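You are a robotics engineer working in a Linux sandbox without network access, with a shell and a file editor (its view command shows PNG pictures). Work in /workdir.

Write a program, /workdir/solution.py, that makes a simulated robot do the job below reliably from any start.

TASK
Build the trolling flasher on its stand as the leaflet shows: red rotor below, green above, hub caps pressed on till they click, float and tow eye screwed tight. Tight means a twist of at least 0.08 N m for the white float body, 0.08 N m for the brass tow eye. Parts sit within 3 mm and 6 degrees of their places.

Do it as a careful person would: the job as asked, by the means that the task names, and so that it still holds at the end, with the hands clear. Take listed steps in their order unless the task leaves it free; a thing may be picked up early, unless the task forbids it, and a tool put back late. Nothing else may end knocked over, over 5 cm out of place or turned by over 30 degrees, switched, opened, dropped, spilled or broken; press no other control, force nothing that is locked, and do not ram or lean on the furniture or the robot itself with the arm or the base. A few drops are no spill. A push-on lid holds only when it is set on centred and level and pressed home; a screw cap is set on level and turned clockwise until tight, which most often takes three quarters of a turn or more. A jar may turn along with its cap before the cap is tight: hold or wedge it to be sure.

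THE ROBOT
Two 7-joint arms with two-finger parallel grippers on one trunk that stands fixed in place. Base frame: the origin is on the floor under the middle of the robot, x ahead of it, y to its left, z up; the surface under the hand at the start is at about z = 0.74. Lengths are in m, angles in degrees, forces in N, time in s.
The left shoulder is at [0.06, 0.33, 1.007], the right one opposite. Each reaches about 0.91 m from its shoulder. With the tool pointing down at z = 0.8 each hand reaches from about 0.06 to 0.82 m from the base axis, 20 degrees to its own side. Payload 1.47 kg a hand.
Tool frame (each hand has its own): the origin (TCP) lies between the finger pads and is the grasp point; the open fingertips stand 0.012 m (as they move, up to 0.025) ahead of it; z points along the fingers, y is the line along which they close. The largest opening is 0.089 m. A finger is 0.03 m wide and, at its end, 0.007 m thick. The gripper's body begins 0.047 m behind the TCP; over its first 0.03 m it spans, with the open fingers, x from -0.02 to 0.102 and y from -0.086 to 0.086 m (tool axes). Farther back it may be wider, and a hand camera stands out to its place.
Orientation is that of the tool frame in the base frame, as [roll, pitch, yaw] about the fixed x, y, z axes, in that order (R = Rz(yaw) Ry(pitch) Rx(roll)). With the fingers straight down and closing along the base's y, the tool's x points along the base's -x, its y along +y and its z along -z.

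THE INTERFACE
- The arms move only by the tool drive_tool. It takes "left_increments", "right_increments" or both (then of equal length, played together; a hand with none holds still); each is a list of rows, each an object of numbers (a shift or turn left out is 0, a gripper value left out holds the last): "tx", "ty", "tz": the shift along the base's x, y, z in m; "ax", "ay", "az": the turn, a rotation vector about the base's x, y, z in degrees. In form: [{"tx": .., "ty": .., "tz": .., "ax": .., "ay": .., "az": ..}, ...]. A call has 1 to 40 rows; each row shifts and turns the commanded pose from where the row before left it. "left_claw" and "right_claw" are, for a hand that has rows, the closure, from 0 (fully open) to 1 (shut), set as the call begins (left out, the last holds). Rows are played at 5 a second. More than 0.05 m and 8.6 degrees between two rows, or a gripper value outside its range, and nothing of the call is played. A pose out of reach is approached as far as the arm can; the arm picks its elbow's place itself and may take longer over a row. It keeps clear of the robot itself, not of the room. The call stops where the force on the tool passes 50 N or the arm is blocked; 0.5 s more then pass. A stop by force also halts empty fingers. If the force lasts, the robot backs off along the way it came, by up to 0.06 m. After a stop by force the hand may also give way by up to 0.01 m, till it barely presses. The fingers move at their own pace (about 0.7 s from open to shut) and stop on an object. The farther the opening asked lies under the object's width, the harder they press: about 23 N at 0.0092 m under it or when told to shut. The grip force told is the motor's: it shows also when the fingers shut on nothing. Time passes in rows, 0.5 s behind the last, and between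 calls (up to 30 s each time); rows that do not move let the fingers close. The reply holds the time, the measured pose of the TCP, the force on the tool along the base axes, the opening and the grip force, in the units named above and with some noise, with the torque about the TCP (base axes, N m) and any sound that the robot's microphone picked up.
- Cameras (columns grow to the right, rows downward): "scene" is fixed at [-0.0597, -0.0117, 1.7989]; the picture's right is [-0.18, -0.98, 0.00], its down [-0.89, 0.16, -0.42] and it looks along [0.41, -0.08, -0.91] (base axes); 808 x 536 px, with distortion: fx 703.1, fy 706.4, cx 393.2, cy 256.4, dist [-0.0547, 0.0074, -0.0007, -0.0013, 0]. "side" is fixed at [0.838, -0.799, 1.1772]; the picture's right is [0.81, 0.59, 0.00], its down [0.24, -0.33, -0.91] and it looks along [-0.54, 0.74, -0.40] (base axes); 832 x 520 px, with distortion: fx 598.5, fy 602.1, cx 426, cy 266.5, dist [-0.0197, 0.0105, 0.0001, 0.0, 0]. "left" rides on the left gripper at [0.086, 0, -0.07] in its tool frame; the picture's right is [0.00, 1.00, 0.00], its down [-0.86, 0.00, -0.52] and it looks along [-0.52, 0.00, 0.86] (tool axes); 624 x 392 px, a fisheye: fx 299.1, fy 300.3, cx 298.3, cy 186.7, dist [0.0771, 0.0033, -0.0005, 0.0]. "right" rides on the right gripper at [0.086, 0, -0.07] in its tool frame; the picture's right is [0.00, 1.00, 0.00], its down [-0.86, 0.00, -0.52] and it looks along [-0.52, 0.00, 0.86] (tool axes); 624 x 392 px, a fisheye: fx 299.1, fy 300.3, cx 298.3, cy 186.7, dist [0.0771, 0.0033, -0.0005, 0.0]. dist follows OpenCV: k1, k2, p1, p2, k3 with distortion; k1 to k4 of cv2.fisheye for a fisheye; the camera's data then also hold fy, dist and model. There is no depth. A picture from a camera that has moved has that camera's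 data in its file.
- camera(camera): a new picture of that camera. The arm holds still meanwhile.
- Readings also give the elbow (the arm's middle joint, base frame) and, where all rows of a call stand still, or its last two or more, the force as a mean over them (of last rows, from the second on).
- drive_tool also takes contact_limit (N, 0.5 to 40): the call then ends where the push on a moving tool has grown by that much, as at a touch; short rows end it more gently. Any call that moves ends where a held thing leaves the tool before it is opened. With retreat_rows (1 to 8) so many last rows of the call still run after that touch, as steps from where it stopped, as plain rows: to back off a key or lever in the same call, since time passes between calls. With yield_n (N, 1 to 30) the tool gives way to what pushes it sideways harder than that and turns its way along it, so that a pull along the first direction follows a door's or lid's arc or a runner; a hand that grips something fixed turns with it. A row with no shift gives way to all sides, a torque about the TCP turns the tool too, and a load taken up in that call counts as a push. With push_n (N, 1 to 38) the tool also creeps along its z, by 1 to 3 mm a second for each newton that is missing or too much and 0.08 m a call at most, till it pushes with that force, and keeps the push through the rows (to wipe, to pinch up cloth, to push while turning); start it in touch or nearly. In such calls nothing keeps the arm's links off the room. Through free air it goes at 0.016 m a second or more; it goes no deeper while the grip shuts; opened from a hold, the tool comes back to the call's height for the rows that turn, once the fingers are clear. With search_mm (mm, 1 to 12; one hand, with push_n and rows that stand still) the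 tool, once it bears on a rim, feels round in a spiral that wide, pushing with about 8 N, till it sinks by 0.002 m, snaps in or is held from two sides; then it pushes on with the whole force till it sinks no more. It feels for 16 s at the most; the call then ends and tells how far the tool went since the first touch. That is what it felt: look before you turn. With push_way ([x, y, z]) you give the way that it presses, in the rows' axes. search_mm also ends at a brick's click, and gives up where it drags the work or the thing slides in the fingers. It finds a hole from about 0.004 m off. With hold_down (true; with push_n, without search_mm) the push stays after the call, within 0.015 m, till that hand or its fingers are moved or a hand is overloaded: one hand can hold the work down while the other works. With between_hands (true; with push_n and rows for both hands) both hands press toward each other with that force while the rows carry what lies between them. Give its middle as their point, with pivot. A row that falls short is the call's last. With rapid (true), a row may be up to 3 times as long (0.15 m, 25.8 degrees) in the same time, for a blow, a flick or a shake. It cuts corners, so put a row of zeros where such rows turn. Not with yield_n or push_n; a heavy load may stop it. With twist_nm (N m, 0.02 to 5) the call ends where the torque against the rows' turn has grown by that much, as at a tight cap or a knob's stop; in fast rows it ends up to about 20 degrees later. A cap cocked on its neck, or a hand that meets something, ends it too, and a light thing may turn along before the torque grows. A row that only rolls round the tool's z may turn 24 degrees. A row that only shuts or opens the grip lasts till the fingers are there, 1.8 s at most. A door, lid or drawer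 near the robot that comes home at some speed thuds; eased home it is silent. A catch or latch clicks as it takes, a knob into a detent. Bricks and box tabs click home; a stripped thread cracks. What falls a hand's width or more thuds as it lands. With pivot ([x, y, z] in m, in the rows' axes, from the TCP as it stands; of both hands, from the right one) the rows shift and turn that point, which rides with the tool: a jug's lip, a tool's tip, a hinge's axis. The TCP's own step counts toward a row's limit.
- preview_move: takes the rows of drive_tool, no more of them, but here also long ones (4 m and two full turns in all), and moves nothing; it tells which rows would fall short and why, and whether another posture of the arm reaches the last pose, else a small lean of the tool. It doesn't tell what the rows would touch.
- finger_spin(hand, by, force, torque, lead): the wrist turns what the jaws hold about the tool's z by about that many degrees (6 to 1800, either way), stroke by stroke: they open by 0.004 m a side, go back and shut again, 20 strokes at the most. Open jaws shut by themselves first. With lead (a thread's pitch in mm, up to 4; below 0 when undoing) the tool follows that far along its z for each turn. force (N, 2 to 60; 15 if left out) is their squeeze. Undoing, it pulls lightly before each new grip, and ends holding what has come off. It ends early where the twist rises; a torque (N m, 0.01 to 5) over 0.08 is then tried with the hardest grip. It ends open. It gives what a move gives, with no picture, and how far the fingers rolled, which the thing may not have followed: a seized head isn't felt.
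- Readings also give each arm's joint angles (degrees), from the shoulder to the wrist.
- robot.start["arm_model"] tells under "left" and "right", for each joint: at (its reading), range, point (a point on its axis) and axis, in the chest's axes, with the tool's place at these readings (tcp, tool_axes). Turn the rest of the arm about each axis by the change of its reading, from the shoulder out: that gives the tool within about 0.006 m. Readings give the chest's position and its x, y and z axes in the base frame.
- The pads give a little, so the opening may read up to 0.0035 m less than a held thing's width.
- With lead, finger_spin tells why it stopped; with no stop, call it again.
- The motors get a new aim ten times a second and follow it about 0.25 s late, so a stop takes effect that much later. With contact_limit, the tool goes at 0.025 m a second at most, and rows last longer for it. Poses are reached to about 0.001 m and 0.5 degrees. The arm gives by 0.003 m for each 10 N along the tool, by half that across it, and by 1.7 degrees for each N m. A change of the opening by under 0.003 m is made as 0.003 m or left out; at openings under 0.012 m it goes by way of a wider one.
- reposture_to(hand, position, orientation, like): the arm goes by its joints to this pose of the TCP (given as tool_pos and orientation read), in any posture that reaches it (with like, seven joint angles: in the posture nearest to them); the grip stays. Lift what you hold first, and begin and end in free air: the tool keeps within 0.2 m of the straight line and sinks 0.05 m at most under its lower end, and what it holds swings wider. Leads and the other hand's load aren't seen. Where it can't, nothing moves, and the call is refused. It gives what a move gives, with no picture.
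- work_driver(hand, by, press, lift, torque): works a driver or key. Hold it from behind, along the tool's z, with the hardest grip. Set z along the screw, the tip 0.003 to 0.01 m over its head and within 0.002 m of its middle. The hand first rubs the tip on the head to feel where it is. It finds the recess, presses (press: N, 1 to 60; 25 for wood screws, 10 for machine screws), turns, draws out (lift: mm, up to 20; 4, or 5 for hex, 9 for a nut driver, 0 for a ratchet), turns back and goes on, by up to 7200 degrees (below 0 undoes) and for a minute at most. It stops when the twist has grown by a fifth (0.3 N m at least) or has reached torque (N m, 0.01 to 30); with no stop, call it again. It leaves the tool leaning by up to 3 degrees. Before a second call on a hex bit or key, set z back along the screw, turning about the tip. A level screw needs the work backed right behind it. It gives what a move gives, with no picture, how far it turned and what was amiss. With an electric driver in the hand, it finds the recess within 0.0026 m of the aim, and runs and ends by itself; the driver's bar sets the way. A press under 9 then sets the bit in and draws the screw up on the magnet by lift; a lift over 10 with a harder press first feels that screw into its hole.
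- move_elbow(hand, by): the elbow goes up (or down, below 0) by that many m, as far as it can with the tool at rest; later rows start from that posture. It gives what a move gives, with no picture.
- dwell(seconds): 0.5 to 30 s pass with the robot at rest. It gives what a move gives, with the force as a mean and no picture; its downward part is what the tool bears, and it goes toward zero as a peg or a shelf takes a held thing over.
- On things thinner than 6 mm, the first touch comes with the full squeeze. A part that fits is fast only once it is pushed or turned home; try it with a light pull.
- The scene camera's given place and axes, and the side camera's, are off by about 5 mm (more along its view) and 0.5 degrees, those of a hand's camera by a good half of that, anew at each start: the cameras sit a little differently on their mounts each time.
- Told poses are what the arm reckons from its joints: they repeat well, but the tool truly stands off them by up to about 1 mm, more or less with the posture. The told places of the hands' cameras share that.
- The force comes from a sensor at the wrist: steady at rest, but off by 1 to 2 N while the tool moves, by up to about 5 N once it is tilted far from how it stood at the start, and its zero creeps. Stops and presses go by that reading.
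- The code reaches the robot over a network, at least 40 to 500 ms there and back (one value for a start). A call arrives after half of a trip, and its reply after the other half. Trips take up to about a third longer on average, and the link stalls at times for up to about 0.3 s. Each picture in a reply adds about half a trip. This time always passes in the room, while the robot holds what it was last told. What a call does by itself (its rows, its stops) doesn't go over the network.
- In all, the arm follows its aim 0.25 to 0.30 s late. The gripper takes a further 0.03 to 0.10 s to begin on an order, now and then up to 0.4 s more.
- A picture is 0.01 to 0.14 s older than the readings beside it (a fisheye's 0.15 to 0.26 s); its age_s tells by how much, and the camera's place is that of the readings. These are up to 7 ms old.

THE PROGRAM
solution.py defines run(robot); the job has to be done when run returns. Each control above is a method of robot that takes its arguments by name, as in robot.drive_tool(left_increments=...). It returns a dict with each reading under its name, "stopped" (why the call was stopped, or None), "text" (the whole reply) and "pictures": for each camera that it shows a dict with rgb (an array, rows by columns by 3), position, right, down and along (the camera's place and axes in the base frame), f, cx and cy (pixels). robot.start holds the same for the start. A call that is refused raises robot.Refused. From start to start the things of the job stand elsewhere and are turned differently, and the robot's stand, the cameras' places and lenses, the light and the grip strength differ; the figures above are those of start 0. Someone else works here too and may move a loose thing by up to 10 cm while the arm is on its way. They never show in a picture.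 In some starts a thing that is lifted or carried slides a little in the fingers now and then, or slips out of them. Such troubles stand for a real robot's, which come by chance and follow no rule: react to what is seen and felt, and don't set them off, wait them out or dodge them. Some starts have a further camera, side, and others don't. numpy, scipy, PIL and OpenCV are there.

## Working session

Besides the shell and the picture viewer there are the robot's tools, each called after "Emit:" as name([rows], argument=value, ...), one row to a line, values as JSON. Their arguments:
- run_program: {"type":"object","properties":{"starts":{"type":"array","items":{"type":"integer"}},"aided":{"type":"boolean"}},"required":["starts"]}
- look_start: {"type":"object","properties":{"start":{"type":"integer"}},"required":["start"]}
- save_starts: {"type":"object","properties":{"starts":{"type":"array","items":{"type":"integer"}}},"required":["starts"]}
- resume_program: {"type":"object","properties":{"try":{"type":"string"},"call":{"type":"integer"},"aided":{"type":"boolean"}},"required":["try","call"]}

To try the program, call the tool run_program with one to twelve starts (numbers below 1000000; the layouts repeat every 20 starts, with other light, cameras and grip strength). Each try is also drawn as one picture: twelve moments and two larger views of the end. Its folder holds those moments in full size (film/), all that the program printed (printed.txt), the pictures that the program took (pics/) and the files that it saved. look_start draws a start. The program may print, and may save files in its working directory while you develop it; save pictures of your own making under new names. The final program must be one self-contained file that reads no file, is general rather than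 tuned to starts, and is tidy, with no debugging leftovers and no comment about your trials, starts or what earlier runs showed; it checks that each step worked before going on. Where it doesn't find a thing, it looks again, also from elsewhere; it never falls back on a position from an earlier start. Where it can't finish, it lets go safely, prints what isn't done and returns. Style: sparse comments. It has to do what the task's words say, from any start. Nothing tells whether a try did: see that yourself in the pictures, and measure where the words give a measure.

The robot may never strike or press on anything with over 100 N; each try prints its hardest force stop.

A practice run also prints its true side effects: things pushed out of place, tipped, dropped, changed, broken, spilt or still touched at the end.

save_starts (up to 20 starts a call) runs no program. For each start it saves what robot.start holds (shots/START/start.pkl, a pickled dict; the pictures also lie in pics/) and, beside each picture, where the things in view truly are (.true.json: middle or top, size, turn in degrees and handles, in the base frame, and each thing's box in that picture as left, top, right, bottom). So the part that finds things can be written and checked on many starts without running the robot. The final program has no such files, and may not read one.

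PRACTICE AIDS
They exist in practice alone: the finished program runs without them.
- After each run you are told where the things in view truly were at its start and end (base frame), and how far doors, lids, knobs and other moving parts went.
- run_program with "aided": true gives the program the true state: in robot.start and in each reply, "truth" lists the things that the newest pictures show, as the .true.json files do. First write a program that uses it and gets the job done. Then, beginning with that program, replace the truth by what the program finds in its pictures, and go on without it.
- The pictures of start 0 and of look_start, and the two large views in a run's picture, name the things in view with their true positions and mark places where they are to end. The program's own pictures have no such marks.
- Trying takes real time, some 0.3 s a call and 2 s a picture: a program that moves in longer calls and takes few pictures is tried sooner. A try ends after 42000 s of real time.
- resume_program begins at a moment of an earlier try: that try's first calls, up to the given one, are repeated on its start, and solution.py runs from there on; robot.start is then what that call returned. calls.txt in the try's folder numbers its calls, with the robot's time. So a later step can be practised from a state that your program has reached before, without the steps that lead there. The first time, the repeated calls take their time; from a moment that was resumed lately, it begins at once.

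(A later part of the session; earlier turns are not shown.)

```bash
cd /workdir; cat src/a_geom.py src/b_shape.py src/c_parts.py src/d_view.py
```

```text
"""Builds the trolling flasher on its stand.

Parts are located by fitting their shapes to hand-camera pictures. A part that
cannot be picked up the way it has to be set on is passed from hand to hand.
Every part is measured again in the fingers, and checked once it is in place.
"""
import collections
import contextlib
import copy
import functools
import itertools
import math

import cv2
import numpy as np
from scipy.spatial import ConvexHull
from scipy.spatial.distance import cdist
from scipy.spatial.transform import Rotation

MM = 0.001
X, Y, Z = np.eye(3)
HANDS = ('left', 'right')
OTHER = {'left': 'right', 'right': 'left'}


# ---------------------------------------------------------------- geometry

def norm(v):
    return float(np.linalg.norm(v))


def unit(v):
    v = np.asarray(v, float)
    return v / (np.linalg.norm(v, axis=-1, keepdims=True) + 1e-12)


def turn(vector):
    """Rotation matrix of a rotation vector in degrees."""
    return cv2.Rodrigues(np.radians(np.asarray(vector, float)))[0]


def turn_of(R):
    return Rotation.from_matrix(R[:3, :3]).as_rotvec(degrees=True)


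def angle(a, b):
    return math.degrees(math.atan2(norm(np.cross(a, b)), float(np.dot(a, b))))


def heading(v):
    return math.degrees(math.atan2(v[1], v[0]))


def wrap(a, period=360.0):
    return (a + period / 2) % period - period / 2


def swing(a, b):
    """Smallest rotation that takes direction a to b."""
    axis = np.cross(a, b)
    if norm(axis) < 1e-9:
        axis = np.cross(a, X if abs(a[0]) < 0.9 else Y)
    return turn(unit(axis) * angle(a, b))


def pose(R=None, p=(0, 0, 0)):
    T = np.eye(4)
    if R is not None:
        T[:3, :3] = R
    T[:3, 3] = p
    return T


def inv(T):
    return pose(T[:3, :3].T, -T[:3, :3].T @ T[:3, 3])


def apply(T, points):
    return np.asarray(points) @ T[:3, :3].T + T[:3, 3]


def shifted(T, by):
    return pose(T[:3, :3], T[:3, 3] + by)


def turned(T, R, about):
    return pose(R @ T[:3, :3], about + R @ (T[:3, 3] - about))


def frame(y, z, p=(0, 0, 0)):
    y = unit(y)
    z = unit(z - y * np.dot(y, z))
    return pose(np.column_stack([np.cross(y, z), y, z]), p)


def pointing_down(yaw, p):
    """Tool pose with the fingers down and the camera looking towards yaw."""
    return pose(turn(Z * yaw) @ np.diag([-1.0, 1.0, -1.0]), p)


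def gap(A, B):
    return norm(A[:3, 3] - B[:3, 3]), norm(turn_of(A[:3, :3] @ B[:3, :3].T))


def between(A, B, s):
    R = turn(turn_of(B[:3, :3] @ A[:3, :3].T) * s) @ A[:3, :3]
    return pose(R, A[:3, 3] * (1 - s) + B[:3, 3] * s)


# ------------------------------------------------------------------ shapes

def box(x, y, z):
    return np.array(list(itertools.product(x, y, z)), float)


def lathe(*profile, sides=32):
    a = np.linspace(0, 2 * np.pi, sides, endpoint=False)
    return np.vstack([np.c_[r * np.cos(a), r * np.sin(a), np.full(sides, z)] for r, z in profile])


def oblong(x, y, z):
    return np.array([[x[0], y[0], z], [x[1], y[0], z], [x[1], y[1], z], [x[0], y[1], z]], float)


class Shape:
    """Convex solids (vertices in mm, colour), with the rims of holes drawn on them."""

    def __init__(self, solids, rims=(), spacing=1.5):
        self.solids, self.planes, self.rims, edges, skin = [], [], rims, [], []
        rng = np.random.default_rng(0)
        for vertices, colour in solids:
            V = vertices * MM
            hull = ConvexHull(V)
            eq = hull.equations
            self.solids.append((V[hull.vertices], colour))
            self.planes.append(eq[np.unique(np.round(eq, 5) + 0.0, axis=0, return_index=True)[1]])
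            for i, corners in enumerate(hull.simplices):
                for k, j in enumerate(hull.neighbors[i]):
                    bend = eq[i, :3] @ eq[j, :3]
                    if j > i and bend < 0.9999:
                        a, b = V[np.delete(corners, k)]
                        edges.append((a, b, eq[i, :3], eq[j, :3], bend < 0.6, colour))
            tri = V[hull.simplices]
            area = np.linalg.norm(np.cross(tri[:, 1] - tri[:, 0], tri[:, 2] - tri[:, 0]), axis=1) / 2
            count = int(area.sum() / (2 * spacing * MM) ** 2) + 20
            face = np.searchsorted(np.cumsum(area), (np.arange(count) + 0.5) * area.sum() / count)
            points = np.einsum('ij,ijk->ik', rng.dirichlet([1, 1, 1], count), tri[face])
            skin.append(np.c_[points, eq[face, :3], np.full((count, 2), (colour, area.sum() / count))])
        for loop, normal in rims:
            for a, b in zip(loop * MM, np.roll(loop, 1, 0) * MM):
                edges.append((a, b, normal, normal, True, HOLE))
        rows = []
        for a, b, n1, n2, sharp, colour in edges:
            count = max(1, round(norm(b - a) / (spacing * MM)))
            weight = min(1.0, norm(b - a) / (spacing * MM))
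            for s in (np.arange(count) + 0.5) / count:
                rows.append(np.r_[a + s * (b - a), unit(b - a), n1, n2, sharp, colour, weight])
        self.starts = np.cumsum([0] + [len(p) for p in self.planes[:-1]])
        self.planes = np.vstack(self.planes)
        rows, skin = np.array(rows), np.vstack(skin)
        rows = rows[self.distance(rows[:, :3]) > -0.1 * MM]
        skin = skin[self.distance(skin[:, :3] + skin[:, 3:6] * 0.1 * MM) > 0]
        self.edge, self.along, self.n1, self.n2 = rows[:, :3], rows[:, 3:6], rows[:, 6:9], rows[:, 9:12]
        self.sharp, self.edge_colour, self.weight = rows[:, 12] > 0, rows[:, 13].astype(int), rows[:, 14]
        self.skin, self.spacing = skin, spacing
        self.colours = np.array([colour for _, colour in solids])
        self.vertices = np.vstack([v for v, _ in self.solids])
        self.middle = (self.vertices.min(0) + self.vertices.max(0)) / 2
        self.half = self.vertices.max(0) - self.middle
        self.radius = np.linalg.norm(self.vertices - self.middle, axis=1).max()
        cloud = np.vstack([self.vertices, self.edge[self.sharp], skin[:, :3]])
        self.cloud = cloud[np.sort(np.unique(np.round(cloud / (2 * spacing * MM)), axis=0, return_index=True)[1])]

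    def distance(self, points):
        d = points @ self.planes[:, :3].T + self.planes[:, 3]
        return np.maximum.reduceat(d, self.starts, axis=1).min(1)

    def nearest(self, points, reach):
        """Least distance of the points from the shape, up to `reach`."""
        points = points[(np.abs(points - self.middle) < self.half + max(reach, 0)).all(1)]
        return min(reach, self.distance(points).min()) if len(points) else reach

    def depths(self, eye, rays):
        """How far each ray from the eye runs before it meets each solid."""
        slope = rays @ self.planes[:, :3].T
        t = -(self.planes[:, :3] @ eye + self.planes[:, 3] + 0.02 * MM) / np.where(slope == 0, 1e-12, slope)
        enter = np.maximum.reduceat(np.where(slope < 0, t, 0), self.starts, axis=1)
        leave = np.minimum.reduceat(np.where(slope < 0, 9, t), self.starts, axis=1)
        return np.where(enter < leave, enter, np.inf)

    def hides(self, eye, points, beyond=-0.25 * MM):
        """Whether the ray from the eye meets the shape before (or up to `beyond` behind) each point."""
        return self.depths(eye, unit(points - eye)).min(1) < np.linalg.norm(points - eye, axis=1) + beyond


def joined(bodies):
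    """One shape out of several (shape, pose) pairs."""
    return Shape([(apply(T, v) / MM, colour) for shape, T in bodies for v, colour in shape.solids],
                 [(apply(T, loop * MM) / MM, T[:3, :3] @ side) for shape, T in bodies for loop, side in shape.rims])


RED, GREEN, PINK, GOLD, ORANGE, PALE, GREY, WOOD, MAT, HOLE = range(10)
HOLE_RADIUS = 17 * MM


def bore(radius, height):
    return [(lathe((radius, height), sides=16), Z), (lathe((radius, 0), sides=16), -Z)]


def vane_shape(colour):
    x = np.array([11, 16, 23, 31, 40, 49, 58, 67, 75, 82.0])
    w = np.array([6.8, 9.65, 12.5, 14.4, 15.3, 14.9, 13.15, 10.1, 5.6, 0.3])
    leaf = np.vstack([np.c_[x, side * w, np.full(len(x), z)] for side in (-1, 1) for z in (-0.5, 0.5)])
    leaf = leaf @ turn(X * (30 if colour == RED else -30)).T + [0, 0, 5.5]
    peg = np.vstack([box((-4, 4), (-4, 4), (-9, 0)), oblong((-3, 3), (-3, 3), -10)])
    return Shape([(box((-7.5, 11), (-6, 6), (0, 11)), colour), (peg, colour), (leaf, PALE)])


def hub_shape(colour):
    holes = [(oblong((12.9, 21.1), (-4.1, 4.1), z) @ turn(Z * 90 * k).T, side)
             for k in range(4) for z, side in ((11.7, Z), (0, -Z))]
    return Shape([(lathe((28.2, 0), (28.2, 11.7), sides=64), colour), (lathe((7.3, 11.7), (7.3, 24)), colour)],
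                 holes + bore(3.2, 24), spacing=2)


def cap_shape(colour):
    return Shape([(lathe((23.5, 0), (23.5, 1.5), sides=64), colour), (lathe((8.7, 1.5), (8.7, 10.3)), colour)],
                 bore(2.6, 10.3), spacing=2)


def eye_shape():
    outline = ((6.4, 7.6), (13, 14.9), (11.7, 26.1), (7.2, 29.7))
    plate = np.array([(side * w, y, z) for w, z in outline for side in (-1, 1) for y in (-2, 2)])
    holes = [(lathe((3.6, 2), sides=16) @ turn(X * side * -90).T + [0, 0, 21.5], side * Y) for side in (-1, 1)]
    return Shape([(lathe((7, 0), (7, 8)), GOLD), (plate, GOLD)], holes + [(lathe((2.4, 0), sides=12), -Z)])


def pins(*places):
    return [(box((x - 2, x + 2), (y - 2, y + 2), (12, 17)), WOOD) for x, y in places]


def finger_tip(opening):
    """How far (mm) the fingertips stand ahead of the tool's origin."""
    return math.sqrt(55 ** 2 - (opening / 2 - 8.98) ** 2) - 30.04


@functools.lru_cache(64)
def finger_shape(opening):
    tip, solids = finger_tip(opening), []
    for side in (-1, 1):
        a, b, c, d = side * (opening / 2 + np.array([0, 2.4, 7.2, 14]))
        for half, y, end in ((14.7, (a, b), tip - 1.2), (15, (b, c), tip)):
            solids.append((np.vstack([box((-half, half), y, (tip - 40, end - 1.5)), box((-13.3, 13.3), y, (end,))]), GREY))
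        solids.append((box((-7, 7), (c, d), (tip - 40, tip - 11)), GREY))
    return Shape(solids)


@functools.lru_cache(64)
def link_shape(opening):
    """The links behind the fingers, and the gripper's housing."""
    tip, half = finger_tip(opening), opening / 2
    swung = math.atan2(half - 8.98, tip + 30.04) - math.atan2(35.5, 42)
    elbow = np.array([35, -91]) + np.array([[52, 20], [40, -2]]) @ turn(Z * -math.degrees(swung))[:2, :2].T
    link = [(half + 3, tip - 40), (half + 16, tip - 38), (half + 34, tip - 58), (14, -76), (35, -98), *elbow]
    solids = [np.array([(x, side * y, z) for y, z in link for x in (-15, 15)]) for side in (-1, 1)]
    return Shape([(vertices, GREY) for vertices in solids + [box((-22, 32), (-53, 53), (-110, -47))]], spacing=6)


def gripper(T, opening):
    opening = max(0, round(opening * 2) / 2)
    return [(finger_shape(opening), T), (link_shape(opening), T), (WRIST, T)]


WRIST = Shape([(vertices, GREY) for vertices in (
    lathe((45, -290), (45, -100), sides=12), box((-57, -22), (-18, 18), (-122, -85)), box((69, 104), (-16, 16), (-93, -57)),
    np.vstack([box((30, 45), (-7, 7), (-132, -118)), box((78, 92), (-7, 7), (-90, -76))]))], spacing=8)
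BEAD = Shape([(lathe((6, 0), (7.4, 1.5), (7.4, 10.5), (6, 12)), PINK)], bore(3.6, 12), spacing=1.2)
KEEL = Shape([(box((-18, 18), (-6, 6), (0, 32)), GOLD), (lathe((2.35, 32), (2.35, 85.8), (1.4, 87), sides=16), PALE)])
FLOAT = Shape([(lathe((8, 0), (8, 7.4)), GOLD), (lathe((8.3, 7.4), (15, 15), (15, 21)), PALE),
               (lathe((15, 21), (15, 29)), ORANGE), (lathe((15, 29), (15, 35), (7.3, 44)), PALE),
               (lathe((2.35, 44), (2.35, 109.8), (1.4, 111), sides=16), PALE)])
EYE = eye_shape()
STAND = Shape([(box((-60, 60), (-60, 60), (0, 12)), GREY), (box((-28.1, 28.1), (-15.4, 15.4), (12, 31.7)), PALE)],
              [(oblong((-18.2, 18.2), (-6.2, 6.2), 31.7), Z)], spacing=3)
BOARD = [(box((-115, 115), (-130, 130), (0, 12)), WOOD), (box((18, 42), (-120, 120), (12, 24)), WOOD)]
TRAY = Shape(BOARD + pins((-80, 95), (-80, 45), (-25, 82)), spacing=5)
KEEL_TRAY = Shape(BOARD + pins((-80, -45), (-80, -95)) + [(box((-45, -15), (-108, -52), (12, 24)), WOOD)], spacing=5)
RACK_SEATS = [pose(None, np.array([30, y, 24]) * MM) for y in (-93, -31, 31, 93)]
KEEL_SEAT = pose(turn(Z * 90), np.array([-30, -80, 13]) * MM)
SLOT = Shape([(box((-20, 20), (-8, 8), (0, 22)), HOLE)], spacing=10)
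SLOT_PLACES = {KEEL_TRAY: KEEL_SEAT, STAND: pose(None, Z * 16 * MM)}


# ------------------------------------------------------------------ vision

LUMA_CHROMA = np.array([[0.3, 0.5, 0.2], [1.0, -1.0, 0.0], [0.35, 0.35, -0.7]], np.float32)


# Colours as lines in the plane of log(red / green) and log(blue / green), with the mat's colour as the reference.
MAT_TINT = np.array([-0.14, -0.16, 4.58], np.float32)
TINTS = {MAT: [(-0.16, -0.16), (-0.1, -0.16)],
         GREY: [(0.02, -0.02), (0.12, -0.15)],
         WOOD: [(0.18, -0.3), (0.28, -0.43)],
         GREEN: [(-0.27, -0.3), (-1.2, -0.75), (-0.6, -1.2), (-0.2, -0.45)],
         RED: [(0.6, -0.12), (1.6, -0.25), (1.4, -0.7), (0.75, -0.25)],
         PINK: [(0.38, 0.02), (0.8, 0.22), (1.5, 0.55)],
         GOLD: [(0.15, -0.7), (0.2, -1.7), (0.48, -1.5), (0.33, -0.7)],
         ORANGE: [(0.5, -0.5), (0.8, -0.9)]}


def tint_table():
    grid = np.stack(np.meshgrid(*[(np.arange(256) - 128) / 64] * 2, indexing='ij'), -1)
    far = np.full((256, 256, HOLE + 1), 99.0)
    for colour, line in TINTS.items():
        for a, b in itertools.pairwise(np.array(line)):
            s = np.clip((grid - a) @ (b - a) / norm(b - a) ** 2, 0, 1)
            far[..., colour] = np.minimum(far[..., colour], np.linalg.norm(grid - a - s[..., None] * (b - a), axis=2))
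    share = np.exp((far.min(2, keepdims=True) - far) / 0.025)
    return (share / share.sum(2, keepdims=True)).astype(np.float32)


TINT_TABLE = tint_table()


def tints(rgb):
    log = np.log(cv2.GaussianBlur(rgb.astype(np.float32), (0, 0), 0.6) + 8)
    return np.dstack([log[..., 0] - log[..., 1], log[..., 2] - log[..., 1], log[..., 1]])


def colour_cast(images):
    t = np.vstack([tints(rgb)[::4, ::4].reshape(-1, 3) for rgb in images])
    mat = (t[:, 0] < -0.04) & (t[:, 0] > -0.35) & (np.abs(t[:, 1] + 0.16) < 0.15) & (t[:, 2] > 3.8)
    return np.median(t[mat], 0) - MAT_TINT if mat.sum() > 200 else np.zeros(3, np.float32)


def sample(image, uv):
    flat = uv.reshape(-1, 1, 2).astype(np.float32)
    flat = np.pad(flat, ((0, -len(flat) % 64), (0, 0), (0, 0))).reshape(-1, 64, 2)
    out = cv2.remap(image, flat, None, cv2.INTER_LINEAR, borderMode=cv2.BORDER_REPLICATE)
    return out.reshape(-1, *image.shape[2:])[:uv.size // 2].reshape(*uv.shape[:-1], *image.shape[2:])


class View:
    """A picture with the camera's pose. `hands` and `blockers` are (shape, pose) pairs known to stand in it."""

    def __init__(self, picture, cast=0.0):
        axes = np.array([picture['right'], picture['down'], picture['along']], float).T
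        self.T = pose(Rotation.from_matrix(axes).as_matrix(), picture['position'])
        self.focal = np.array([picture['f'], picture['fy']], float)
        self.centre = np.array([picture['cx'], picture['cy']], float)
        self.dist = np.array(picture['dist'], float)
        self.fisheye = picture['model'] == 'fisheye'
        self.rgb = np.asarray(picture['rgb'])
        self.size = np.array(self.rgb.shape[1::-1])
        self.signal = cv2.GaussianBlur(self.rgb.astype(np.float32), (0, 0), 0.5) @ LUMA_CHROMA.T
        self.cast, self.hands, self.blockers, self.trim = cast, [], [], np.zeros(3)
        self.claimed = np.zeros(self.rgb.shape[:2], np.uint16)

    def codes(self):
        t = tints(self.rgb) - self.cast
        t = t * [64, 64, 255 / 0.4] + [128.5, 128.5, -3.6 * 255 / 0.4]
        glare = np.minimum(self.rgb[..., 0] - 222.0, self.rgb[..., 1] - 185.0) * 12
        return np.clip(np.dstack([t, glare]), 0, 255).astype(np.uint8)

    def share(self, colours, at=...):
        """How far pixels belong to the colours. Glare counts as brass."""
        a, b, light, glare = np.moveaxis(self.codes[at], -1, 0)
        pale = np.equal(colours, PALE)
        share = TINT_TABLE[a, b, np.where(pale, GREY, colours)] * np.where(pale, light / np.float32(255), 1)
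        return np.maximum(share, np.equal(colours, GOLD) * glare / np.float32(255))

    def free(self, colours, at=...):
        return self.claimed[at] >> colours & 1 == 0

    @property
    def eye(self):
        return self.T[:3, 3]

    def stretch(self, t):
        k, s = self.dist, t * t
        if self.fisheye:
            return 1 + s * (k[0] + s * (k[1] + s * (k[2] + s * k[3])))
        return 1 + s * (k[0] + s * k[1])

    def project(self, points):
        q = (points - self.eye) @ self.T[:3, :3]
        r = np.hypot(q[..., 0], q[..., 1]) + 1e-12
        t = np.arctan2(r, q[..., 2])
        t = np.minimum(t, 1.6) if self.fisheye else np.tan(np.minimum(t, 1.0))
        return q[..., :2] * (t * self.stretch(t) / r)[..., None] * self.focal + self.centre

    def rays(self, uv):
        xy = (np.asarray(uv, float) - self.centre) / self.focal
        r = np.hypot(xy[..., 0], xy[..., 1]) + 1e-12
        t = r
        for _ in range(10):
            t = r / self.stretch(t)
        t = t if self.fisheye else np.arctan(t)
        return np.concatenate([xy * (np.sin(t) / r)[..., None], np.cos(t)[..., None]], -1) @ self.T[:3, :3].T

    def on_level(self, uv, z):
        ray = self.rays(uv)
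        return self.eye + ray * ((z - self.eye[2]) / np.minimum(ray[..., 2], -1e-3))[..., None]

    def shows(self, points, margin=3, sunk=0.8 * MM):
        uv = self.project(points)
        ok = ((uv > margin) & (uv < self.size - 1 - margin)).all(-1)
        for shape, T in self.hands + self.blockers:
            eye, local = apply(inv(T), self.eye), apply(inv(T), points)
            near = ok & (np.linalg.norm(np.cross(unit(local - eye), shape.middle - eye), axis=1) < shape.radius)
            if near.any():
                ok[near] = ~shape.hides(eye, local[near], -sunk)
        return ok

    def cover(self, shape, T, samples=1500):
        """Pixels that the shape covers, its colour there, and the area (square mm) that each stands for."""
        uv = self.project(apply(T, shape.vertices))
        size = norm(apply(T, shape.middle) - self.eye) / self.focal[0]
        step = max(1, round(shape.radius / size / math.sqrt(samples)))
        low, high = np.maximum(uv.min(0) - 2, 0) // step * step, np.minimum(uv.max(0) + 3, self.size)
        uv = np.mgrid[int(low[0]):max(int(high[0]), int(low[0])):step, int(low[1]):max(int(high[1]), int(low[1])):step]
        uv = uv.reshape(2, -1).T
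        rays = self.rays(uv)
        depths = shape.depths(apply(inv(T), self.eye), rays @ T[:3, :3])
        i = np.flatnonzero(np.isfinite(depths.min(1)))
        i = i[self.shows(self.eye + rays[i] * depths[i].min(1)[:, None])]
        return uv[i], shape.colours[depths[i].argmin(1)], (step * size / MM) ** 2

    def agreement(self, uv, colours):
        u, v = np.clip(uv[..., 0], 0, self.size[0] - 1), np.clip(uv[..., 1], 0, self.size[1] - 1)
        counts = self.free(colours, (v, u)) & (u == uv[..., 0]) & (v == uv[..., 1])
        return counts * (2 * self.share(colours, (v, u)) - 1)

    def claim(self, shape, T):
        """Marks the shape's pixels as explained."""
        for vertices, colour in shape.solids:
            points = apply(T, vertices)
            if ((points - self.eye) @ self.T[:3, 2]).min() > 0.01:
                mask = np.zeros(self.rgb.shape[:2], np.uint8)
                hull = cv2.convexHull(self.project(points).round().astype(np.int32))
                cv2.polylines(cv2.fillConvexPoly(mask, hull, 1), [hull], True, 1, 4)
                for c in {PINK: (PINK, RED), GREY: (GREY, PALE), PALE: (PALE, GOLD), ORANGE: (ORANGE, GOLD)}.get(colour, (colour,)):
                    self.claimed[mask > 0] |= 1 << c


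class Outline:
    """The edges of a shape that a view shows, and where the picture has them."""

    def __init__(self, view, shape, T):
        eye = apply(inv(T), view.eye)
        ray = unit(shape.edge - eye)
        f1, f2 = (ray * shape.n1).sum(1), (ray * shape.n2).sum(1)
        limb = f1 * f2 < 0
        i = np.flatnonzero(limb | (shape.sharp & (np.maximum(f1, f2) < -0.12)))
        i = i[np.abs((ray[i] * shape.along[i]).sum(1)) < 0.95]
        i = i[~shape.hides(eye, shape.edge[i])]
        self.possible = shape.weight[i].sum()
        i = i[view.shows(apply(T, shape.edge[i]))]
        side = unit(np.cross(shape.along[i], ray[i]))
        side *= np.where((side * (shape.n1[i] + shape.n2[i])).sum(1) < 0, -1, 1)[:, None]
        self.view, self.index = view, i
        self.points, self.side = shape.edge[i], side
        self.colour, self.weight = shape.edge_colour[i], shape.weight[i]
        self.outer = limb[i] & ~shape.hides(eye, self.points + side * 0.7 * MM, 1.0)
        self.uv = view.project(apply(T, self.points))
        self.tangent = unit(view.project(apply(T, self.points + shape.along[i] * 0.1 * MM)) - self.uv)
        self.across = self.tangent[:, ::-1] * [1, -1]
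        step = ((view.project(apply(T, self.points + side * 0.1 * MM)) - self.uv) * self.across).sum(1)
        self.across *= np.sign(step)[:, None]
        self.scale = np.abs(step) / (0.1 * MM)

    def measure(self, reach):
        """Sets each point's offset (pixels) to the likeliest edge within reach, and that edge's strength."""
        s = np.arange(-reach - 1.5, reach + 1.6, 0.5)
        line = self.uv[:, None] + self.across[:, None] * s[:, None]
        colours = sum(sample(self.view.signal, line + k * self.tangent[:, None]) for k in (-1, 0, 1)) / 3
        slope = np.linalg.norm(colours[:, 3:] - colours[:, :-3], axis=2) / (0.4 + colours[:, 2:-1, 0] / 200)
        s = (s[3:] + s[:-3])[1:-1] / 2
        before, here, after = slope[:, :-2], slope[:, 1:-1], slope[:, 2:]
        merit = np.where((here >= before) & (here > after), np.sqrt(here), 0) * np.exp(-(s / reach) ** 2)
        k = merit.argmax(1)
        n = np.arange(len(k))
        a, b, c = before[n, k], here[n, k], after[n, k]
        self.offset = s[k] + np.clip(0.25 * (a - c) / np.minimum(a - 2 * b + c, -1e-6), -0.3, 0.3)
        self.strength = np.where(merit[n, k] > 0, np.clip((b - 3) / 15, 0, 1), 0)

    def search(self, reach):
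        """Sets the offsets by the one shift of the whole outline that lays it best on edges."""
        s = np.arange(-1.5 * reach - 2, 1.5 * reach + 2.1, 0.5)
        colours = sample(self.view.signal, self.uv[:, None] + self.across[:, None] * s[:, None])
        slope = np.linalg.norm(colours[:, 3:] - colours[:, :-3], axis=2) / (0.4 + colours[:, 2:-1, 0] / 200)
        shifts = np.mgrid[-reach:reach + 1, -reach:reach + 1].reshape(2, -1).T
        offsets = shifts @ self.across.T
        found = np.clip((slope - 3) / 15, 0, 1)[np.arange(len(slope)), ((offsets - s[0] - 0.5) * 2).astype(int)]
        merit = found @ (self.weight * np.where(self.outer | (self.colour == HOLE), 1, 0.5))
        best = (merit * (1 - 0.1 * (shifts ** 2).sum(1) / reach ** 2)).argmax()
        self.offset, self.strength = offsets[best], found[best]
```

```bash
cd /workdir; cat src/e_fit.py src/f_find.py src/g_room.py
```

```text
def refine(shape, T, views, reaches=(6, 4, 3, 2, 2), slack=(20, 20, 20, 40, 40, 40), axes=None, play=0.0,
           pivot=None, inner=0.6):
    """Moves the pose until the shape's edges lie on those of the pictures.

    `slack` is how far (mm, degrees) it may be off, along and about `axes`;
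    `play` is how far (mm) the cameras may disagree with each other.
    """
    start, count = T, len(views)
    pivot = shape.middle if pivot is None else pivot
    A = np.kron(np.eye(2), np.eye(3) if axes is None else axes)
    prior = A @ np.diag(1 / (np.array(slack) * np.repeat([MM, np.pi / 180], 3)) ** 2) @ A.T
    offsets = np.zeros((count, 3))
    for reach in reaches:
        middle = apply(T, pivot)
        rows, misses, weights = [], [], []
        for k, view in enumerate(views):
            line = Outline(view, shape, shifted(T, offsets[k]))
            if len(line.uv) < 4:
                continue
            (line.search if reach > 6 else line.measure)(reach)
            side = line.side @ T[:3, :3].T
            J = np.zeros((len(side), 6 + 3 * count))
            J[:, :3] = J[:, 6 + 3 * k:9 + 3 * k] = side
            J[:, 3:6] = np.cross(apply(T, line.points) - middle, side)
            rows.append(J * line.scale[:, None])
            misses.append(line.offset)
            weights.append(line.weight * line.strength * np.where(line.outer, 1.0, inner))
        if not rows:
            break
        J, miss, weight = np.vstack(rows), np.concatenate(misses), np.concatenate(weights)
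        P = np.eye(6 + 3 * count) / (max(play, 1e-3) * MM) ** 2
        P[:6, :6] = prior
        away = np.r_[middle - apply(start, pivot), np.radians(turn_of(T @ inv(start))), offsets.ravel()]
        x = np.zeros(len(P))
        for width in (0.6, 0.3, 0.2):
            w = weight / (1 + ((miss - J @ x) / (width * reach)) ** 2) ** 2 / 0.8 ** 2
            x = np.linalg.solve((J.T * w) @ J + P, (J.T * w) @ miss - P @ away)
        T = shifted(turned(T, turn(np.degrees(x[3:6])), middle), x[:3])
        offsets += x[6:].reshape(-1, 3)
    return T, offsets


MOUNT = pose(Rotation.from_euler('xyz', [-31.14, 0, 90], degrees=True).as_matrix(), [0.0863, 0, -0.0705])
KNUCKLES = Shape([(box((-20, 20), (-90, 90), (-47, -21)), GREY)], spacing=20)


def calibrate(views, opening):
    """Where a hand's camera truly sits in the tool frame, from the open fingers in its pictures."""
    view = copy.copy(views[0])
    view.signal = sum(v.signal for v in views) / len(views)
    view.T, view.hands, view.blockers = MOUNT, [], [(KNUCKLES, np.eye(4))]
    fingers = finger_shape(opening)
    line = Outline(view, fingers, np.eye(4))
    points, across = line.points[line.outer][::2], line.across[line.outer][::2]
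    best = np.zeros(3)
    for step, probe in ((2 * MM, 4), (0.5 * MM, 1.5)):
        shifts = best + step * box(*[range(-4, 5)] * 3)
        uv = view.project(points + shifts[:, None])
        contrast = sample(view.signal, uv + probe * across)[..., 0] - sample(view.signal, uv - probe * across)[..., 0]
        best = shifts[contrast.clip(-5, 15).mean(1).argmax()]
    T = refine(fingers, pose(None, best), [view], (3, 2, 2, 1.5), (3, 3, 3, 0.25, 0.25, 0.25), pivot=view.eye, inner=0)[0]
    return inv(T) @ MOUNT


# ----------------------------------------------------------- finding parts

TABLE = 0.74


def orientations(axes, spins, period=360, along=Z):
    """Rotations that point `along` all round the sphere, each with several turns about it."""
    k = np.arange(axes)
    tilt, azimuth = np.arccos(1 - 2 * k / (axes - 1)), k * 2.39996
    spin = Rotation.from_rotvec(np.outer(np.arange(spins) * period / spins, Z), degrees=True).as_matrix()
    R = Rotation.from_euler('yz', np.c_[tilt, azimuth]).as_matrix()[:, None] @ spin
    return R.reshape(-1, 3, 3) @ (np.eye(3) if along is Z else swing(along, Z))


SIGHTS = orientations(120, 1)[:, :, 2]


class Kind:
    """A sort of part.

    `core` (mm) is the middle of its thickest piece, which has the colour `colour` and looks `girth` mm thick.
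    It repeats itself every `spin` degrees about its z (0: round) and lies at rest with one of `ups` upward.
    """

    def __init__(self, name, shape, colour, core, girth, turns, spin, ups):
        self.name, self.shape, self.colour = name, shape, colour
        self.sort = name.split()[-1]
        self.core, self.girth, self.turns, self.spin, self.ups = np.array(core) * MM, girth, turns, spin, ups
        probes = []
        for c in set(shape.colours):
            skin = shape.skin[shape.skin[:, 6] == c]
            skin = skin[np.lexsort(np.round(skin[:, [0, 3, 4, 5]].T / [[0.001], [0.7], [0.7], [0.7]]))]
            probes.append(skin[np.unique(np.linspace(0, len(skin) - 1, 56).astype(int))])
            probes[-1][:, 7] *= skin[:, 7].sum() / probes[-1][:, 7].sum() / MM ** 2 * (0.5 if c == PALE else 1)
        probes = np.vstack(probes)
        self.probes, self.probe_colours = probes[:, :3] - self.core, probes[:, 6].astype(int)
        self.probe_areas = np.array([np.maximum(probes[:, 3:6] @ sight, 0) * probes[:, 7]
                                     * ~shape.hides(sight, probes[:, :3]) for sight in SIGHTS])
        height = {'vane': 11, 'hub': 11.5, 'cap': 1.5}.get(self.sort)
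        self.flip = height and pose(turn(X * 180), Z * height * MM)


class Thing:
    def __init__(self, kind, T, lie='free', merit=0.0):
        self.kind, self.shape, self.T, self.lie, self.merit = kind, kind.shape, T, lie, merit

    @property
    def core(self):
        return apply(self.T, self.kind.core)


VANE_TURNS, DISC_TURNS = orientations(260, 12, along=X), orientations(60, 1)
KINDS = {kind.name: kind for kind in [
    Kind('keel', KEEL, GOLD, (0, 0, 16), (4, 20), orientations(150, 8, 180), 180, (Z, X, Y)),
    Kind('bead', BEAD, PINK, (0, 0, 6), (3, 10), DISC_TURNS, 0, (Z, X)),
    Kind('float', FLOAT, PALE, (0, 0, 25), (8, 20), orientations(500, 1), 0, (Z,)),
    Kind('eye', EYE, GOLD, (0, 0, 17), (2.4, 16), orientations(80, 6, 180), 180, (Z, unit([0, 0.97, -0.22]))),
    *[kind for name, colour in (('red', RED), ('green', GREEN)) for kind in (
        Kind(name + ' hub', hub_shape(colour), colour, (0, 0, 7), (7, 34), DISC_TURNS, 90, (Z, -Z)),
        Kind(name + ' cap', cap_shape(colour), colour, (0, 0, 2), (7, 28), DISC_TURNS, 0, (Z, -Z)),
        Kind(name + ' vane', vane_shape(colour), colour, (1.5, 0, 4), (3, 13), VANE_TURNS, 360, ()))]]}


def judge(shape, T, views, offsets=None):
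    """How well the pictures bear a pose out.

    Gives a merit, the shares of its colours and of its edges that are there, and the edges' part of the merit.
    """
    sums = np.full(4, 1e-6)
    for k, view in enumerate(views):
        S = T if offsets is None else shifted(T, offsets[k])
        uv, colours, area = view.cover(shape, S)
        weight = area * np.where(colours == PALE, 0.5, 1)
        sums[:2] += view.agreement(uv, colours) @ weight, weight.sum()
        line = Outline(view, shape, S)
        if len(line.uv) > 3:
            line.measure(2)
            weight = line.weight * shape.spacing * np.where(line.outer | (line.colour == HOLE), 1, 0.5)
            sums[2:] += (line.strength * np.exp(-(line.offset / 0.9) ** 2)) @ weight, weight.sum()
    agree, area, found, length = sums / len(views)
    return agree + 3 * (found - 0.4 * length), (1 + agree / area) / 2, found / length, found - 0.4 * length


def rough_merit(kind, R, core, views, room=None):
    """Colour agreement for many poses at once, given by rotation and place of the core."""
    points = core[:, None] + kind.probes @ R.transpose(0, 2, 1)
    merit = 0
    for view in views:
        areas = kind.probe_areas[((view.eye - core.mean(0)) @ R @ SIGHTS.T).argmax(1)]
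        merit = merit + (view.agreement((view.project(points) + 0.5).astype(int), kind.probe_colours) * areas).sum(1)
    merit = merit / len(views)
    sunk = np.maximum(0, -room.support(points[:, ::2]).min(1) / MM - 2) if room else 0
    return merit - np.abs(merit) * np.minimum(0.04 * sunk, 1)


def guesses(kind, core, views, room, R, count, flat=False):
    """Distinct poses near a place that the colours speak for, starting from the rotations R."""
    rng, found = np.random.default_rng(0), []
    merit = rough_merit(kind, R, np.tile(core, (len(R), 1)), views, room)
    while len(found) < count and merit.max() > -1e9:
        best, place = R[merit.argmax()], core
        alike = R[:, :, 2] @ best[:, 2] > 0.85
        if kind.spin > 90:
            side = R[:, :, 0] @ best[:, 0]
            alike &= (np.abs(side) if kind.spin == 180 else side) > 0.85
        merit[alike] = -np.inf
        for size in (1, 1, 0.7, 0.5, 0.3, 0.2):
            steps = rng.normal(size=(40, 6)) * size * (np.arange(40) > 0)[:, None] * ((0, 0, 1, 1, 1, 0) if flat else 1)
            tried = Rotation.from_rotvec(steps[:, :3] * 8, degrees=True).as_matrix() @ best
            places = place + steps[:, 3:] * 2.5 * MM
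            value = rough_merit(kind, tried, places, views, room)
            best, place = tried[value.argmax()], places[value.argmax()]
        found.append((value.max(), kind, pose(best, place - best @ kind.core), 'flat' if flat else 'free'))
    return found


def candidates(kind, core, views, room):
    """Rough poses of a part near a place: lying anyhow, flat on a support, or in a socket."""
    lowest = ((kind.shape.vertices - kind.core) @ kind.turns[:, 2].T).min(0) + core[2]
    found = guesses(kind, core, views, room, kind.turns[lowest > min(TABLE - 0.015, np.quantile(lowest, 0.8))], 6)
    for up, level in itertools.product(kind.ups, room.LEVELS):
        height = level - ((kind.shape.vertices - kind.core) @ up).min()
        if abs(height - core[2]) < 0.014:
            yaws = [0] if kind.spin <= 90 and abs(up[2]) == 1 else range(0, 360, 12)
            R = np.array([turn(Z * yaw) @ swing(up, Z) for yaw in yaws])
            found += guesses(kind, np.r_[core[:2], height], views, room, R, 1, flat=True)
    seats = [T for T in room.seats(kind) if norm(apply(T, kind.core) - core) < 0.014]
    return found, [(kind, T, 'seated') for T in seats]


def best_spin(kind, T, views):
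    """A hub's turn about its axis: where its four holes are darkest."""
    spins = np.arange(0, 90, 3.0)
    a = np.radians(spins[:, None] + 90 * np.arange(4)).ravel()
    up = (views[0].eye - T[:3, 3]) @ T[:3, 2] > 0
    points = apply(T, np.c_[HOLE_RADIUS * np.cos(a), HOLE_RADIUS * np.sin(a), np.full(len(a), 0.0117 * up)])
    light = 0
    for view in views:
        seen = view.shows(points) & ~kind.shape.hides(apply(inv(T), view.eye), apply(inv(T), points))
        value = np.log(sample(view.signal, view.project(points))[:, 0] + 8)
        if seen.any():
            light = light + np.where(seen, value - value[seen].mean(), 0)
    light = np.broadcast_to(light, len(a)).reshape(-1, 4).sum(1)
    return T @ pose(turn(Z * spins[sum(np.roll(light, k) for k in range(-3, 4)).argmin()]))


SLACKS = {'free': (5, 5, 5, 20, 20, 20), 'flat': (5, 5, 0.3, 0.2, 0.2, 20), 'seated': (3, 3, 0.4, 1.5, 1.5, 4),
          'built': (2, 2, 1, 3, 3, 3)}


def settle(kind, T, lie, views, room):
    """Fits a rough pose closely. A pose that is at rest counts for more, one that floats or sinks in for less."""
    T = refine(kind.shape, T, views, (4, 3, 2), SLACKS[lie], play=0.7)[0]
    if kind.spin == 90:
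        T = best_spin(kind, T, views)
    T, offsets = refine(kind.shape, T, views, (2.5, 2, 2), SLACKS[lie], play=0.7)
    merit, colours, edges, _ = judge(kind.shape, T, views, offsets)
    clear = 0 if lie == 'seated' else room.support(apply(T, kind.shape.cloud)).min() / MM
    merit *= (1 if lie == 'free' else 1.06) - np.clip(0.04 * (abs(clear) - 1.5), 0, 0.15 if clear > 0 else 0.9)
    return Thing(kind, T, lie, merit if colours > 0.7 and edges > 0.3 else 0)


def identify(kinds, core, views, room, known=None, thorough=False):
    """The kind and pose that explain the pictures best near a place."""
    rough, poses = [], [(known.kind, known.T, known.lie)] if known else []
    for kind in kinds:
        found, seated = candidates(kind, core, views, room)
        rough += found
        poses += seated
        for shift in (X, -X, Y, -Y, Z, -Z) if thorough else ():
            rough += candidates(kind, core + 7 * MM * shift, views, room)[0]
    rough.sort(key=lambda r: -r[0])
    rough = [r[1:] for r in rough if r[0] >= rough[0][0] - 0.3 * abs(rough[0][0])]
    poses += [r for r in rough if r[2] == 'free'][:16 if thorough else 4] + [r for r in rough if r[2] == 'flat'][:3]
    best = max((settle(*p, views, room) for p in poses), key=lambda thing: thing.merit)
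    if best.kind.flip is None:
        return best
    return max(best, settle(best.kind, best.T @ best.kind.flip, 'free', views, room), key=lambda thing: thing.merit)


def views_of(point, views, count=5):
    seeing = [v for v in views if v.shows(point[None], 10, 8 * MM)[0]]
    return sorted(seeing, key=lambda v: norm(v.eye - point))[:count]


def patches(colour, views, allowed):
    """Middles and half widths (mm) of the unexplained patches of a colour, widest first."""
    depth = []
    for view in views:
        share = view.share(colour) + (view.share(ORANGE) if colour == PALE else 0)
        mask = cv2.morphologyEx(((share > 0.5) & view.free(colour)).astype(np.uint8), cv2.MORPH_CLOSE, np.ones((3, 3)))
        depth.append(cv2.GaussianBlur(cv2.distanceTransform(mask, cv2.DIST_L2, 5), (0, 0), 1))

    def width(points):
        widths = np.full((len(views), len(points)), np.nan)
        for view, d, row in zip(views, depth, widths):
            far = np.linalg.norm(points - view.eye, axis=1)
            if far.min() < 0.45:
                seen = view.shows(points, 6) & (far < 0.45)
                row[seen] = (sample(d, view.project(points)) * far / view.focal[0] / MM)[seen]
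        count = np.isfinite(widths).sum(0)
        return np.where(count > 1, (np.nansum(np.sqrt(widths), 0) / np.maximum(count, 1)) ** 2, 0)

    found = []
    for view, d in zip(views, depth):
        v, u = np.nonzero((d == cv2.dilate(d, np.ones((15, 15)))) & (d > (6 if colour == PALE else 2)))
        rough = view.on_level(np.c_[u, v], TABLE + 0.015)
        for k in np.flatnonzero(allowed(rough) & (np.linalg.norm(rough - view.eye, axis=1) < 0.42)):
            if any(norm(np.cross(p - view.eye, unit(rough[k] - view.eye))) < (w + 3) * MM for p, w in found):
                continue
            points = view.on_level(np.c_[u, v][k], TABLE + np.arange(3, 60, 3) * MM)
            points = points[width(points).argmax()] + 2 * MM * box(*[range(-2, 3)] * 3)
            widths = width(points)
            if widths.max() > 2.4 and allowed(points[widths.argmax()][None])[0]:
                found.append((points[widths.argmax()], widths.max()))
    return sorted(found, key=lambda f: -f[1])


def find_things(kinds, views, room):
    things = []
    for view in views:
        uv = np.moveaxis(np.indices(view.size[::-1] // 4)[::-1], 0, -1) * 4 + 2
        outside = cv2.resize(1 - room.allows(view.on_level(uv, TABLE)).astype(np.uint16), view.size.tolist(),
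                             interpolation=cv2.INTER_NEAREST)
        view.claimed |= outside << PALE | outside << GOLD
    for colour in (RED, GREEN, PINK, PALE, GOLD):
        tried = []
        while any(kind.colour == colour for kind in kinds):
            before = len(things)
            for core, width in patches(colour, views, room.allows):
                fitting = [k for k in kinds if k.girth[0] < width < k.girth[1]
                           and (k.colour == colour or (k.sort, colour) == ('eye', PALE))]
                near = views_of(core, views)
                taken = any(t.shape.distance(apply(inv(t.T), core[None]))[0] < 2 * MM for t in things)
                if not fitting or len(near) < 2 or taken or any(norm(core - p) < 5 * MM for p in tried):
                    continue
                tried.append(core)
                thing = identify(fitting, core, near, room)
                if thing.merit > 60:
                    things.append(thing)
                    for view in views:
                        view.claim(thing.shape, thing.T)
            if len(things) == before:
                break
    return things


# ---------------------------------------------------------------- the room

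class Ground:
    """The table seen from above, as several pictures show it together."""

    CELL, CORNER, SIZE = 0.004, np.array([0.1, -0.8]), (225, 425)

    def __init__(self, views):
        self.xy = np.moveaxis(np.indices(self.SIZE), 0, -1) * self.CELL + self.CORNER
        points = np.dstack([self.xy, np.full(self.SIZE, TABLE + 0.008)]).reshape(-1, 3)
        seen = np.zeros((len(points), 3), np.float32)
        for view in views:
            uv = view.project(points).round().astype(int)
            ok = ((uv >= 0) & (uv < view.size)).all(1)
            if view.fisheye:
                ok &= np.linalg.norm(points - view.eye, axis=1) < 0.55
            seen[ok] += view.share(np.array([MAT, WOOD, GREY]), (uv[ok, 1:], uv[ok, :1]))
        mat, wood, grey = np.moveaxis(seen.reshape(*self.SIZE, 3), -1, 0)
        self.wood = (wood > 0.5) & (wood > mat)
        self.mat = (mat > 0.5) & (mat > 0.15 * grey) & ~self.wood
        self.grey = (grey > 0.5) & ~self.mat & ~self.wood

    @classmethod
    def cells(cls, points):
        i = np.clip(((points[..., :2] - cls.CORNER) / cls.CELL + 0.5).astype(int), 0, np.array(cls.SIZE) - 1)
        return i[..., 0], i[..., 1]

    def local(self, T):
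        return np.moveaxis((self.xy - T[:2, 3]) @ T[:2, :2], -1, 0)

    def match(self, inside, outside, x, y, yaws):
        """Best pose of a rectangle that is filled with one thing and bordered by another, and how well it fits."""
        half = int((math.hypot(max(np.abs(x)), y) + 0.03) / self.CELL)
        grid = np.moveaxis(np.mgrid[-half:half + 1, -half:half + 1], 0, -1) * self.CELL
        best = (-1, None)
        for yaw in yaws:
            a, b = np.moveaxis(grid @ turn(Z * yaw)[:2, :2], -1, 0)
            out = np.maximum(np.maximum(x[0] - a, a - x[1]), np.abs(b) - y)
            fit = 0
            for image, kernel in ((inside, (out < 0) & (out > -0.04)), (outside, (out > 0) & (out < 0.02) & (a < x[2]))):
                fit = fit + cv2.filter2D(image.astype(np.float32), -1, kernel / kernel.sum() / 2,
                                         borderType=cv2.BORDER_CONSTANT)
            i = np.unravel_index(fit.argmax(), fit.shape)
            if fit[i] > best[0]:
                best = (fit[i], pose(turn(Z * yaw), [*self.xy[i], TABLE]))
        return best

    def trays(self):
        found, wood = [], self.wood.copy()
        for _ in range(2):
            fit, T = self.match(wood, self.mat, (-0.115, 0.115, 1), 0.13, range(-42, 43, 6))
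            a, b = self.local(T)
            wood[(np.abs(a) < 0.14) & (np.abs(b) < 0.15)] = False
            if fit > 0.55:
                found.append(T)
        return sorted(found, key=lambda T: -T[1, 3])

    def stand(self):
        fit, T = self.match(self.grey, self.mat | self.wood, (-0.06, 0.06, 1), 0.06, range(0, 90, 6))
        return T if fit > 0.7 else None

    def heights(self):
        """Height map of the tall things round the work: leaflet, bin and wall."""
        clear = cv2.morphologyEx((self.mat | self.wood).astype(np.uint8), cv2.MORPH_OPEN, np.ones((4, 4)))
        clear = cv2.morphologyEx(clear, cv2.MORPH_CLOSE, np.ones((38, 38)), borderValue=0)
        middle = np.median(self.xy[self.wood & (self.xy[..., 0] < 0.75)][:, 0])
        height = np.where((cv2.dilate(1 - clear, np.ones((7, 7))) > 0) & (self.xy[..., 0] > middle), 0.12, 0)
        fit, leaflet = self.match(self.grey & (self.xy[..., 0] > middle), self.mat, (0, 0.06, 0.02), 0.21,
                                  range(-24, 25, 2))
        a, b = self.local(leaflet)
        zone = (a > -0.03) & (a < 0.3) & (np.abs(b) < 0.26)
        height[zone] = np.where(np.abs(b) < 0.225, np.clip((a + 0.006) * 1.73, 0, 0.29), 0)[zone]
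        left = self.xy[0, np.flatnonzero(clear.sum(0) > 10).max(), 1]
        height[self.xy[..., 1] > left + 0.01] = 2
        clear[(a > -0.005) & (np.abs(b) < 0.225)] = 0
        return TABLE + height, clear > 0


def fit_flat(shape, T, views, turns):
    """Fits a thing that stands on the table, trying each of the turns that its outline leaves open."""
    near, fits = views_of(T[:3, 3], views, 6), []
    for a in turns:
        S, offsets = refine(shape, T @ pose(turn(Z * a)), near, (6, 4, 3, 2), (8, 8, 0.02, 0.01, 0.01, 8), play=0.7)
        fits.append((judge(shape, S, near, offsets)[3], pose(turn(Z * heading(S[:3, 0])), [*S[:2, 3], TABLE])))
    return max(fits, key=lambda fit: fit[0])


class Room:
    """The table with the trays and the stand that parts lie on, and the tall things round it."""

    LEVELS = TABLE + np.array([0, 12, 24]) * MM

    def __init__(self, ground):
        self.heights, self.open = ground.heights()
        self.trays, self.stand = [], None

    def fit_trays(self, places, views):
        fits = [[fit_flat(shape, T, views, (0, 180)) for shape in (TRAY, KEEL_TRAY)] for T in places]
        gains = [holder[0] - plain[0] for plain, holder in fits]
        self.trays = [(KEEL_TRAY, fit[1][1]) if gain == max(gains) else (TRAY, fit[0][1]) for fit, gain in zip(fits, gains)]

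    @property
    def fixtures(self):
        return self.trays + ([] if self.stand is None else [(STAND, self.stand)])

    def allows(self, points):
        return self.open[Ground.cells(points)]

    def above(self, points):
        """Roughly how far the points are from the table and the tall things."""
        height = self.heights[Ground.cells(points)]
        return (points[..., 2] - height) * np.where(height > TABLE, 0.5, 1)

    def support(self, points):
        """How far the points are from what parts lie on."""
        flat = points.reshape(-1, 3)
        d = flat[:, 2] - TABLE
        for shape, T in self.fixtures if d.min() < 0.06 else ():
            local = apply(inv(T), flat)
            near = (np.abs(local - shape.middle) < shape.half + 0.025).all(1)
            if near.any():
                far = shape.distance(local[near])
                if shape in SLOT_PLACES and far.min() < 0:
                    far[(far < 0) & (SLOT.distance(apply(inv(SLOT_PLACES[shape]), local[near])) < 0)] = 0
                d[near] = np.minimum(d[near], far)
        return d.reshape(points.shape[:-1])

    def distance(self, points):
        return np.minimum(self.above(points), self.support(points))

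    def seats(self, kind):
        """Poses in which a part stands in a socket."""
        if kind.sort == 'vane':
            return [T @ seat @ pose(turn(Z * a)) for _, T in self.trays for seat in RACK_SEATS for a in (0, 90, 180, 270)]
        return [T @ KEEL_SEAT for shape, T in self.trays if shape is KEEL_TRAY and kind.sort == 'keel']
```

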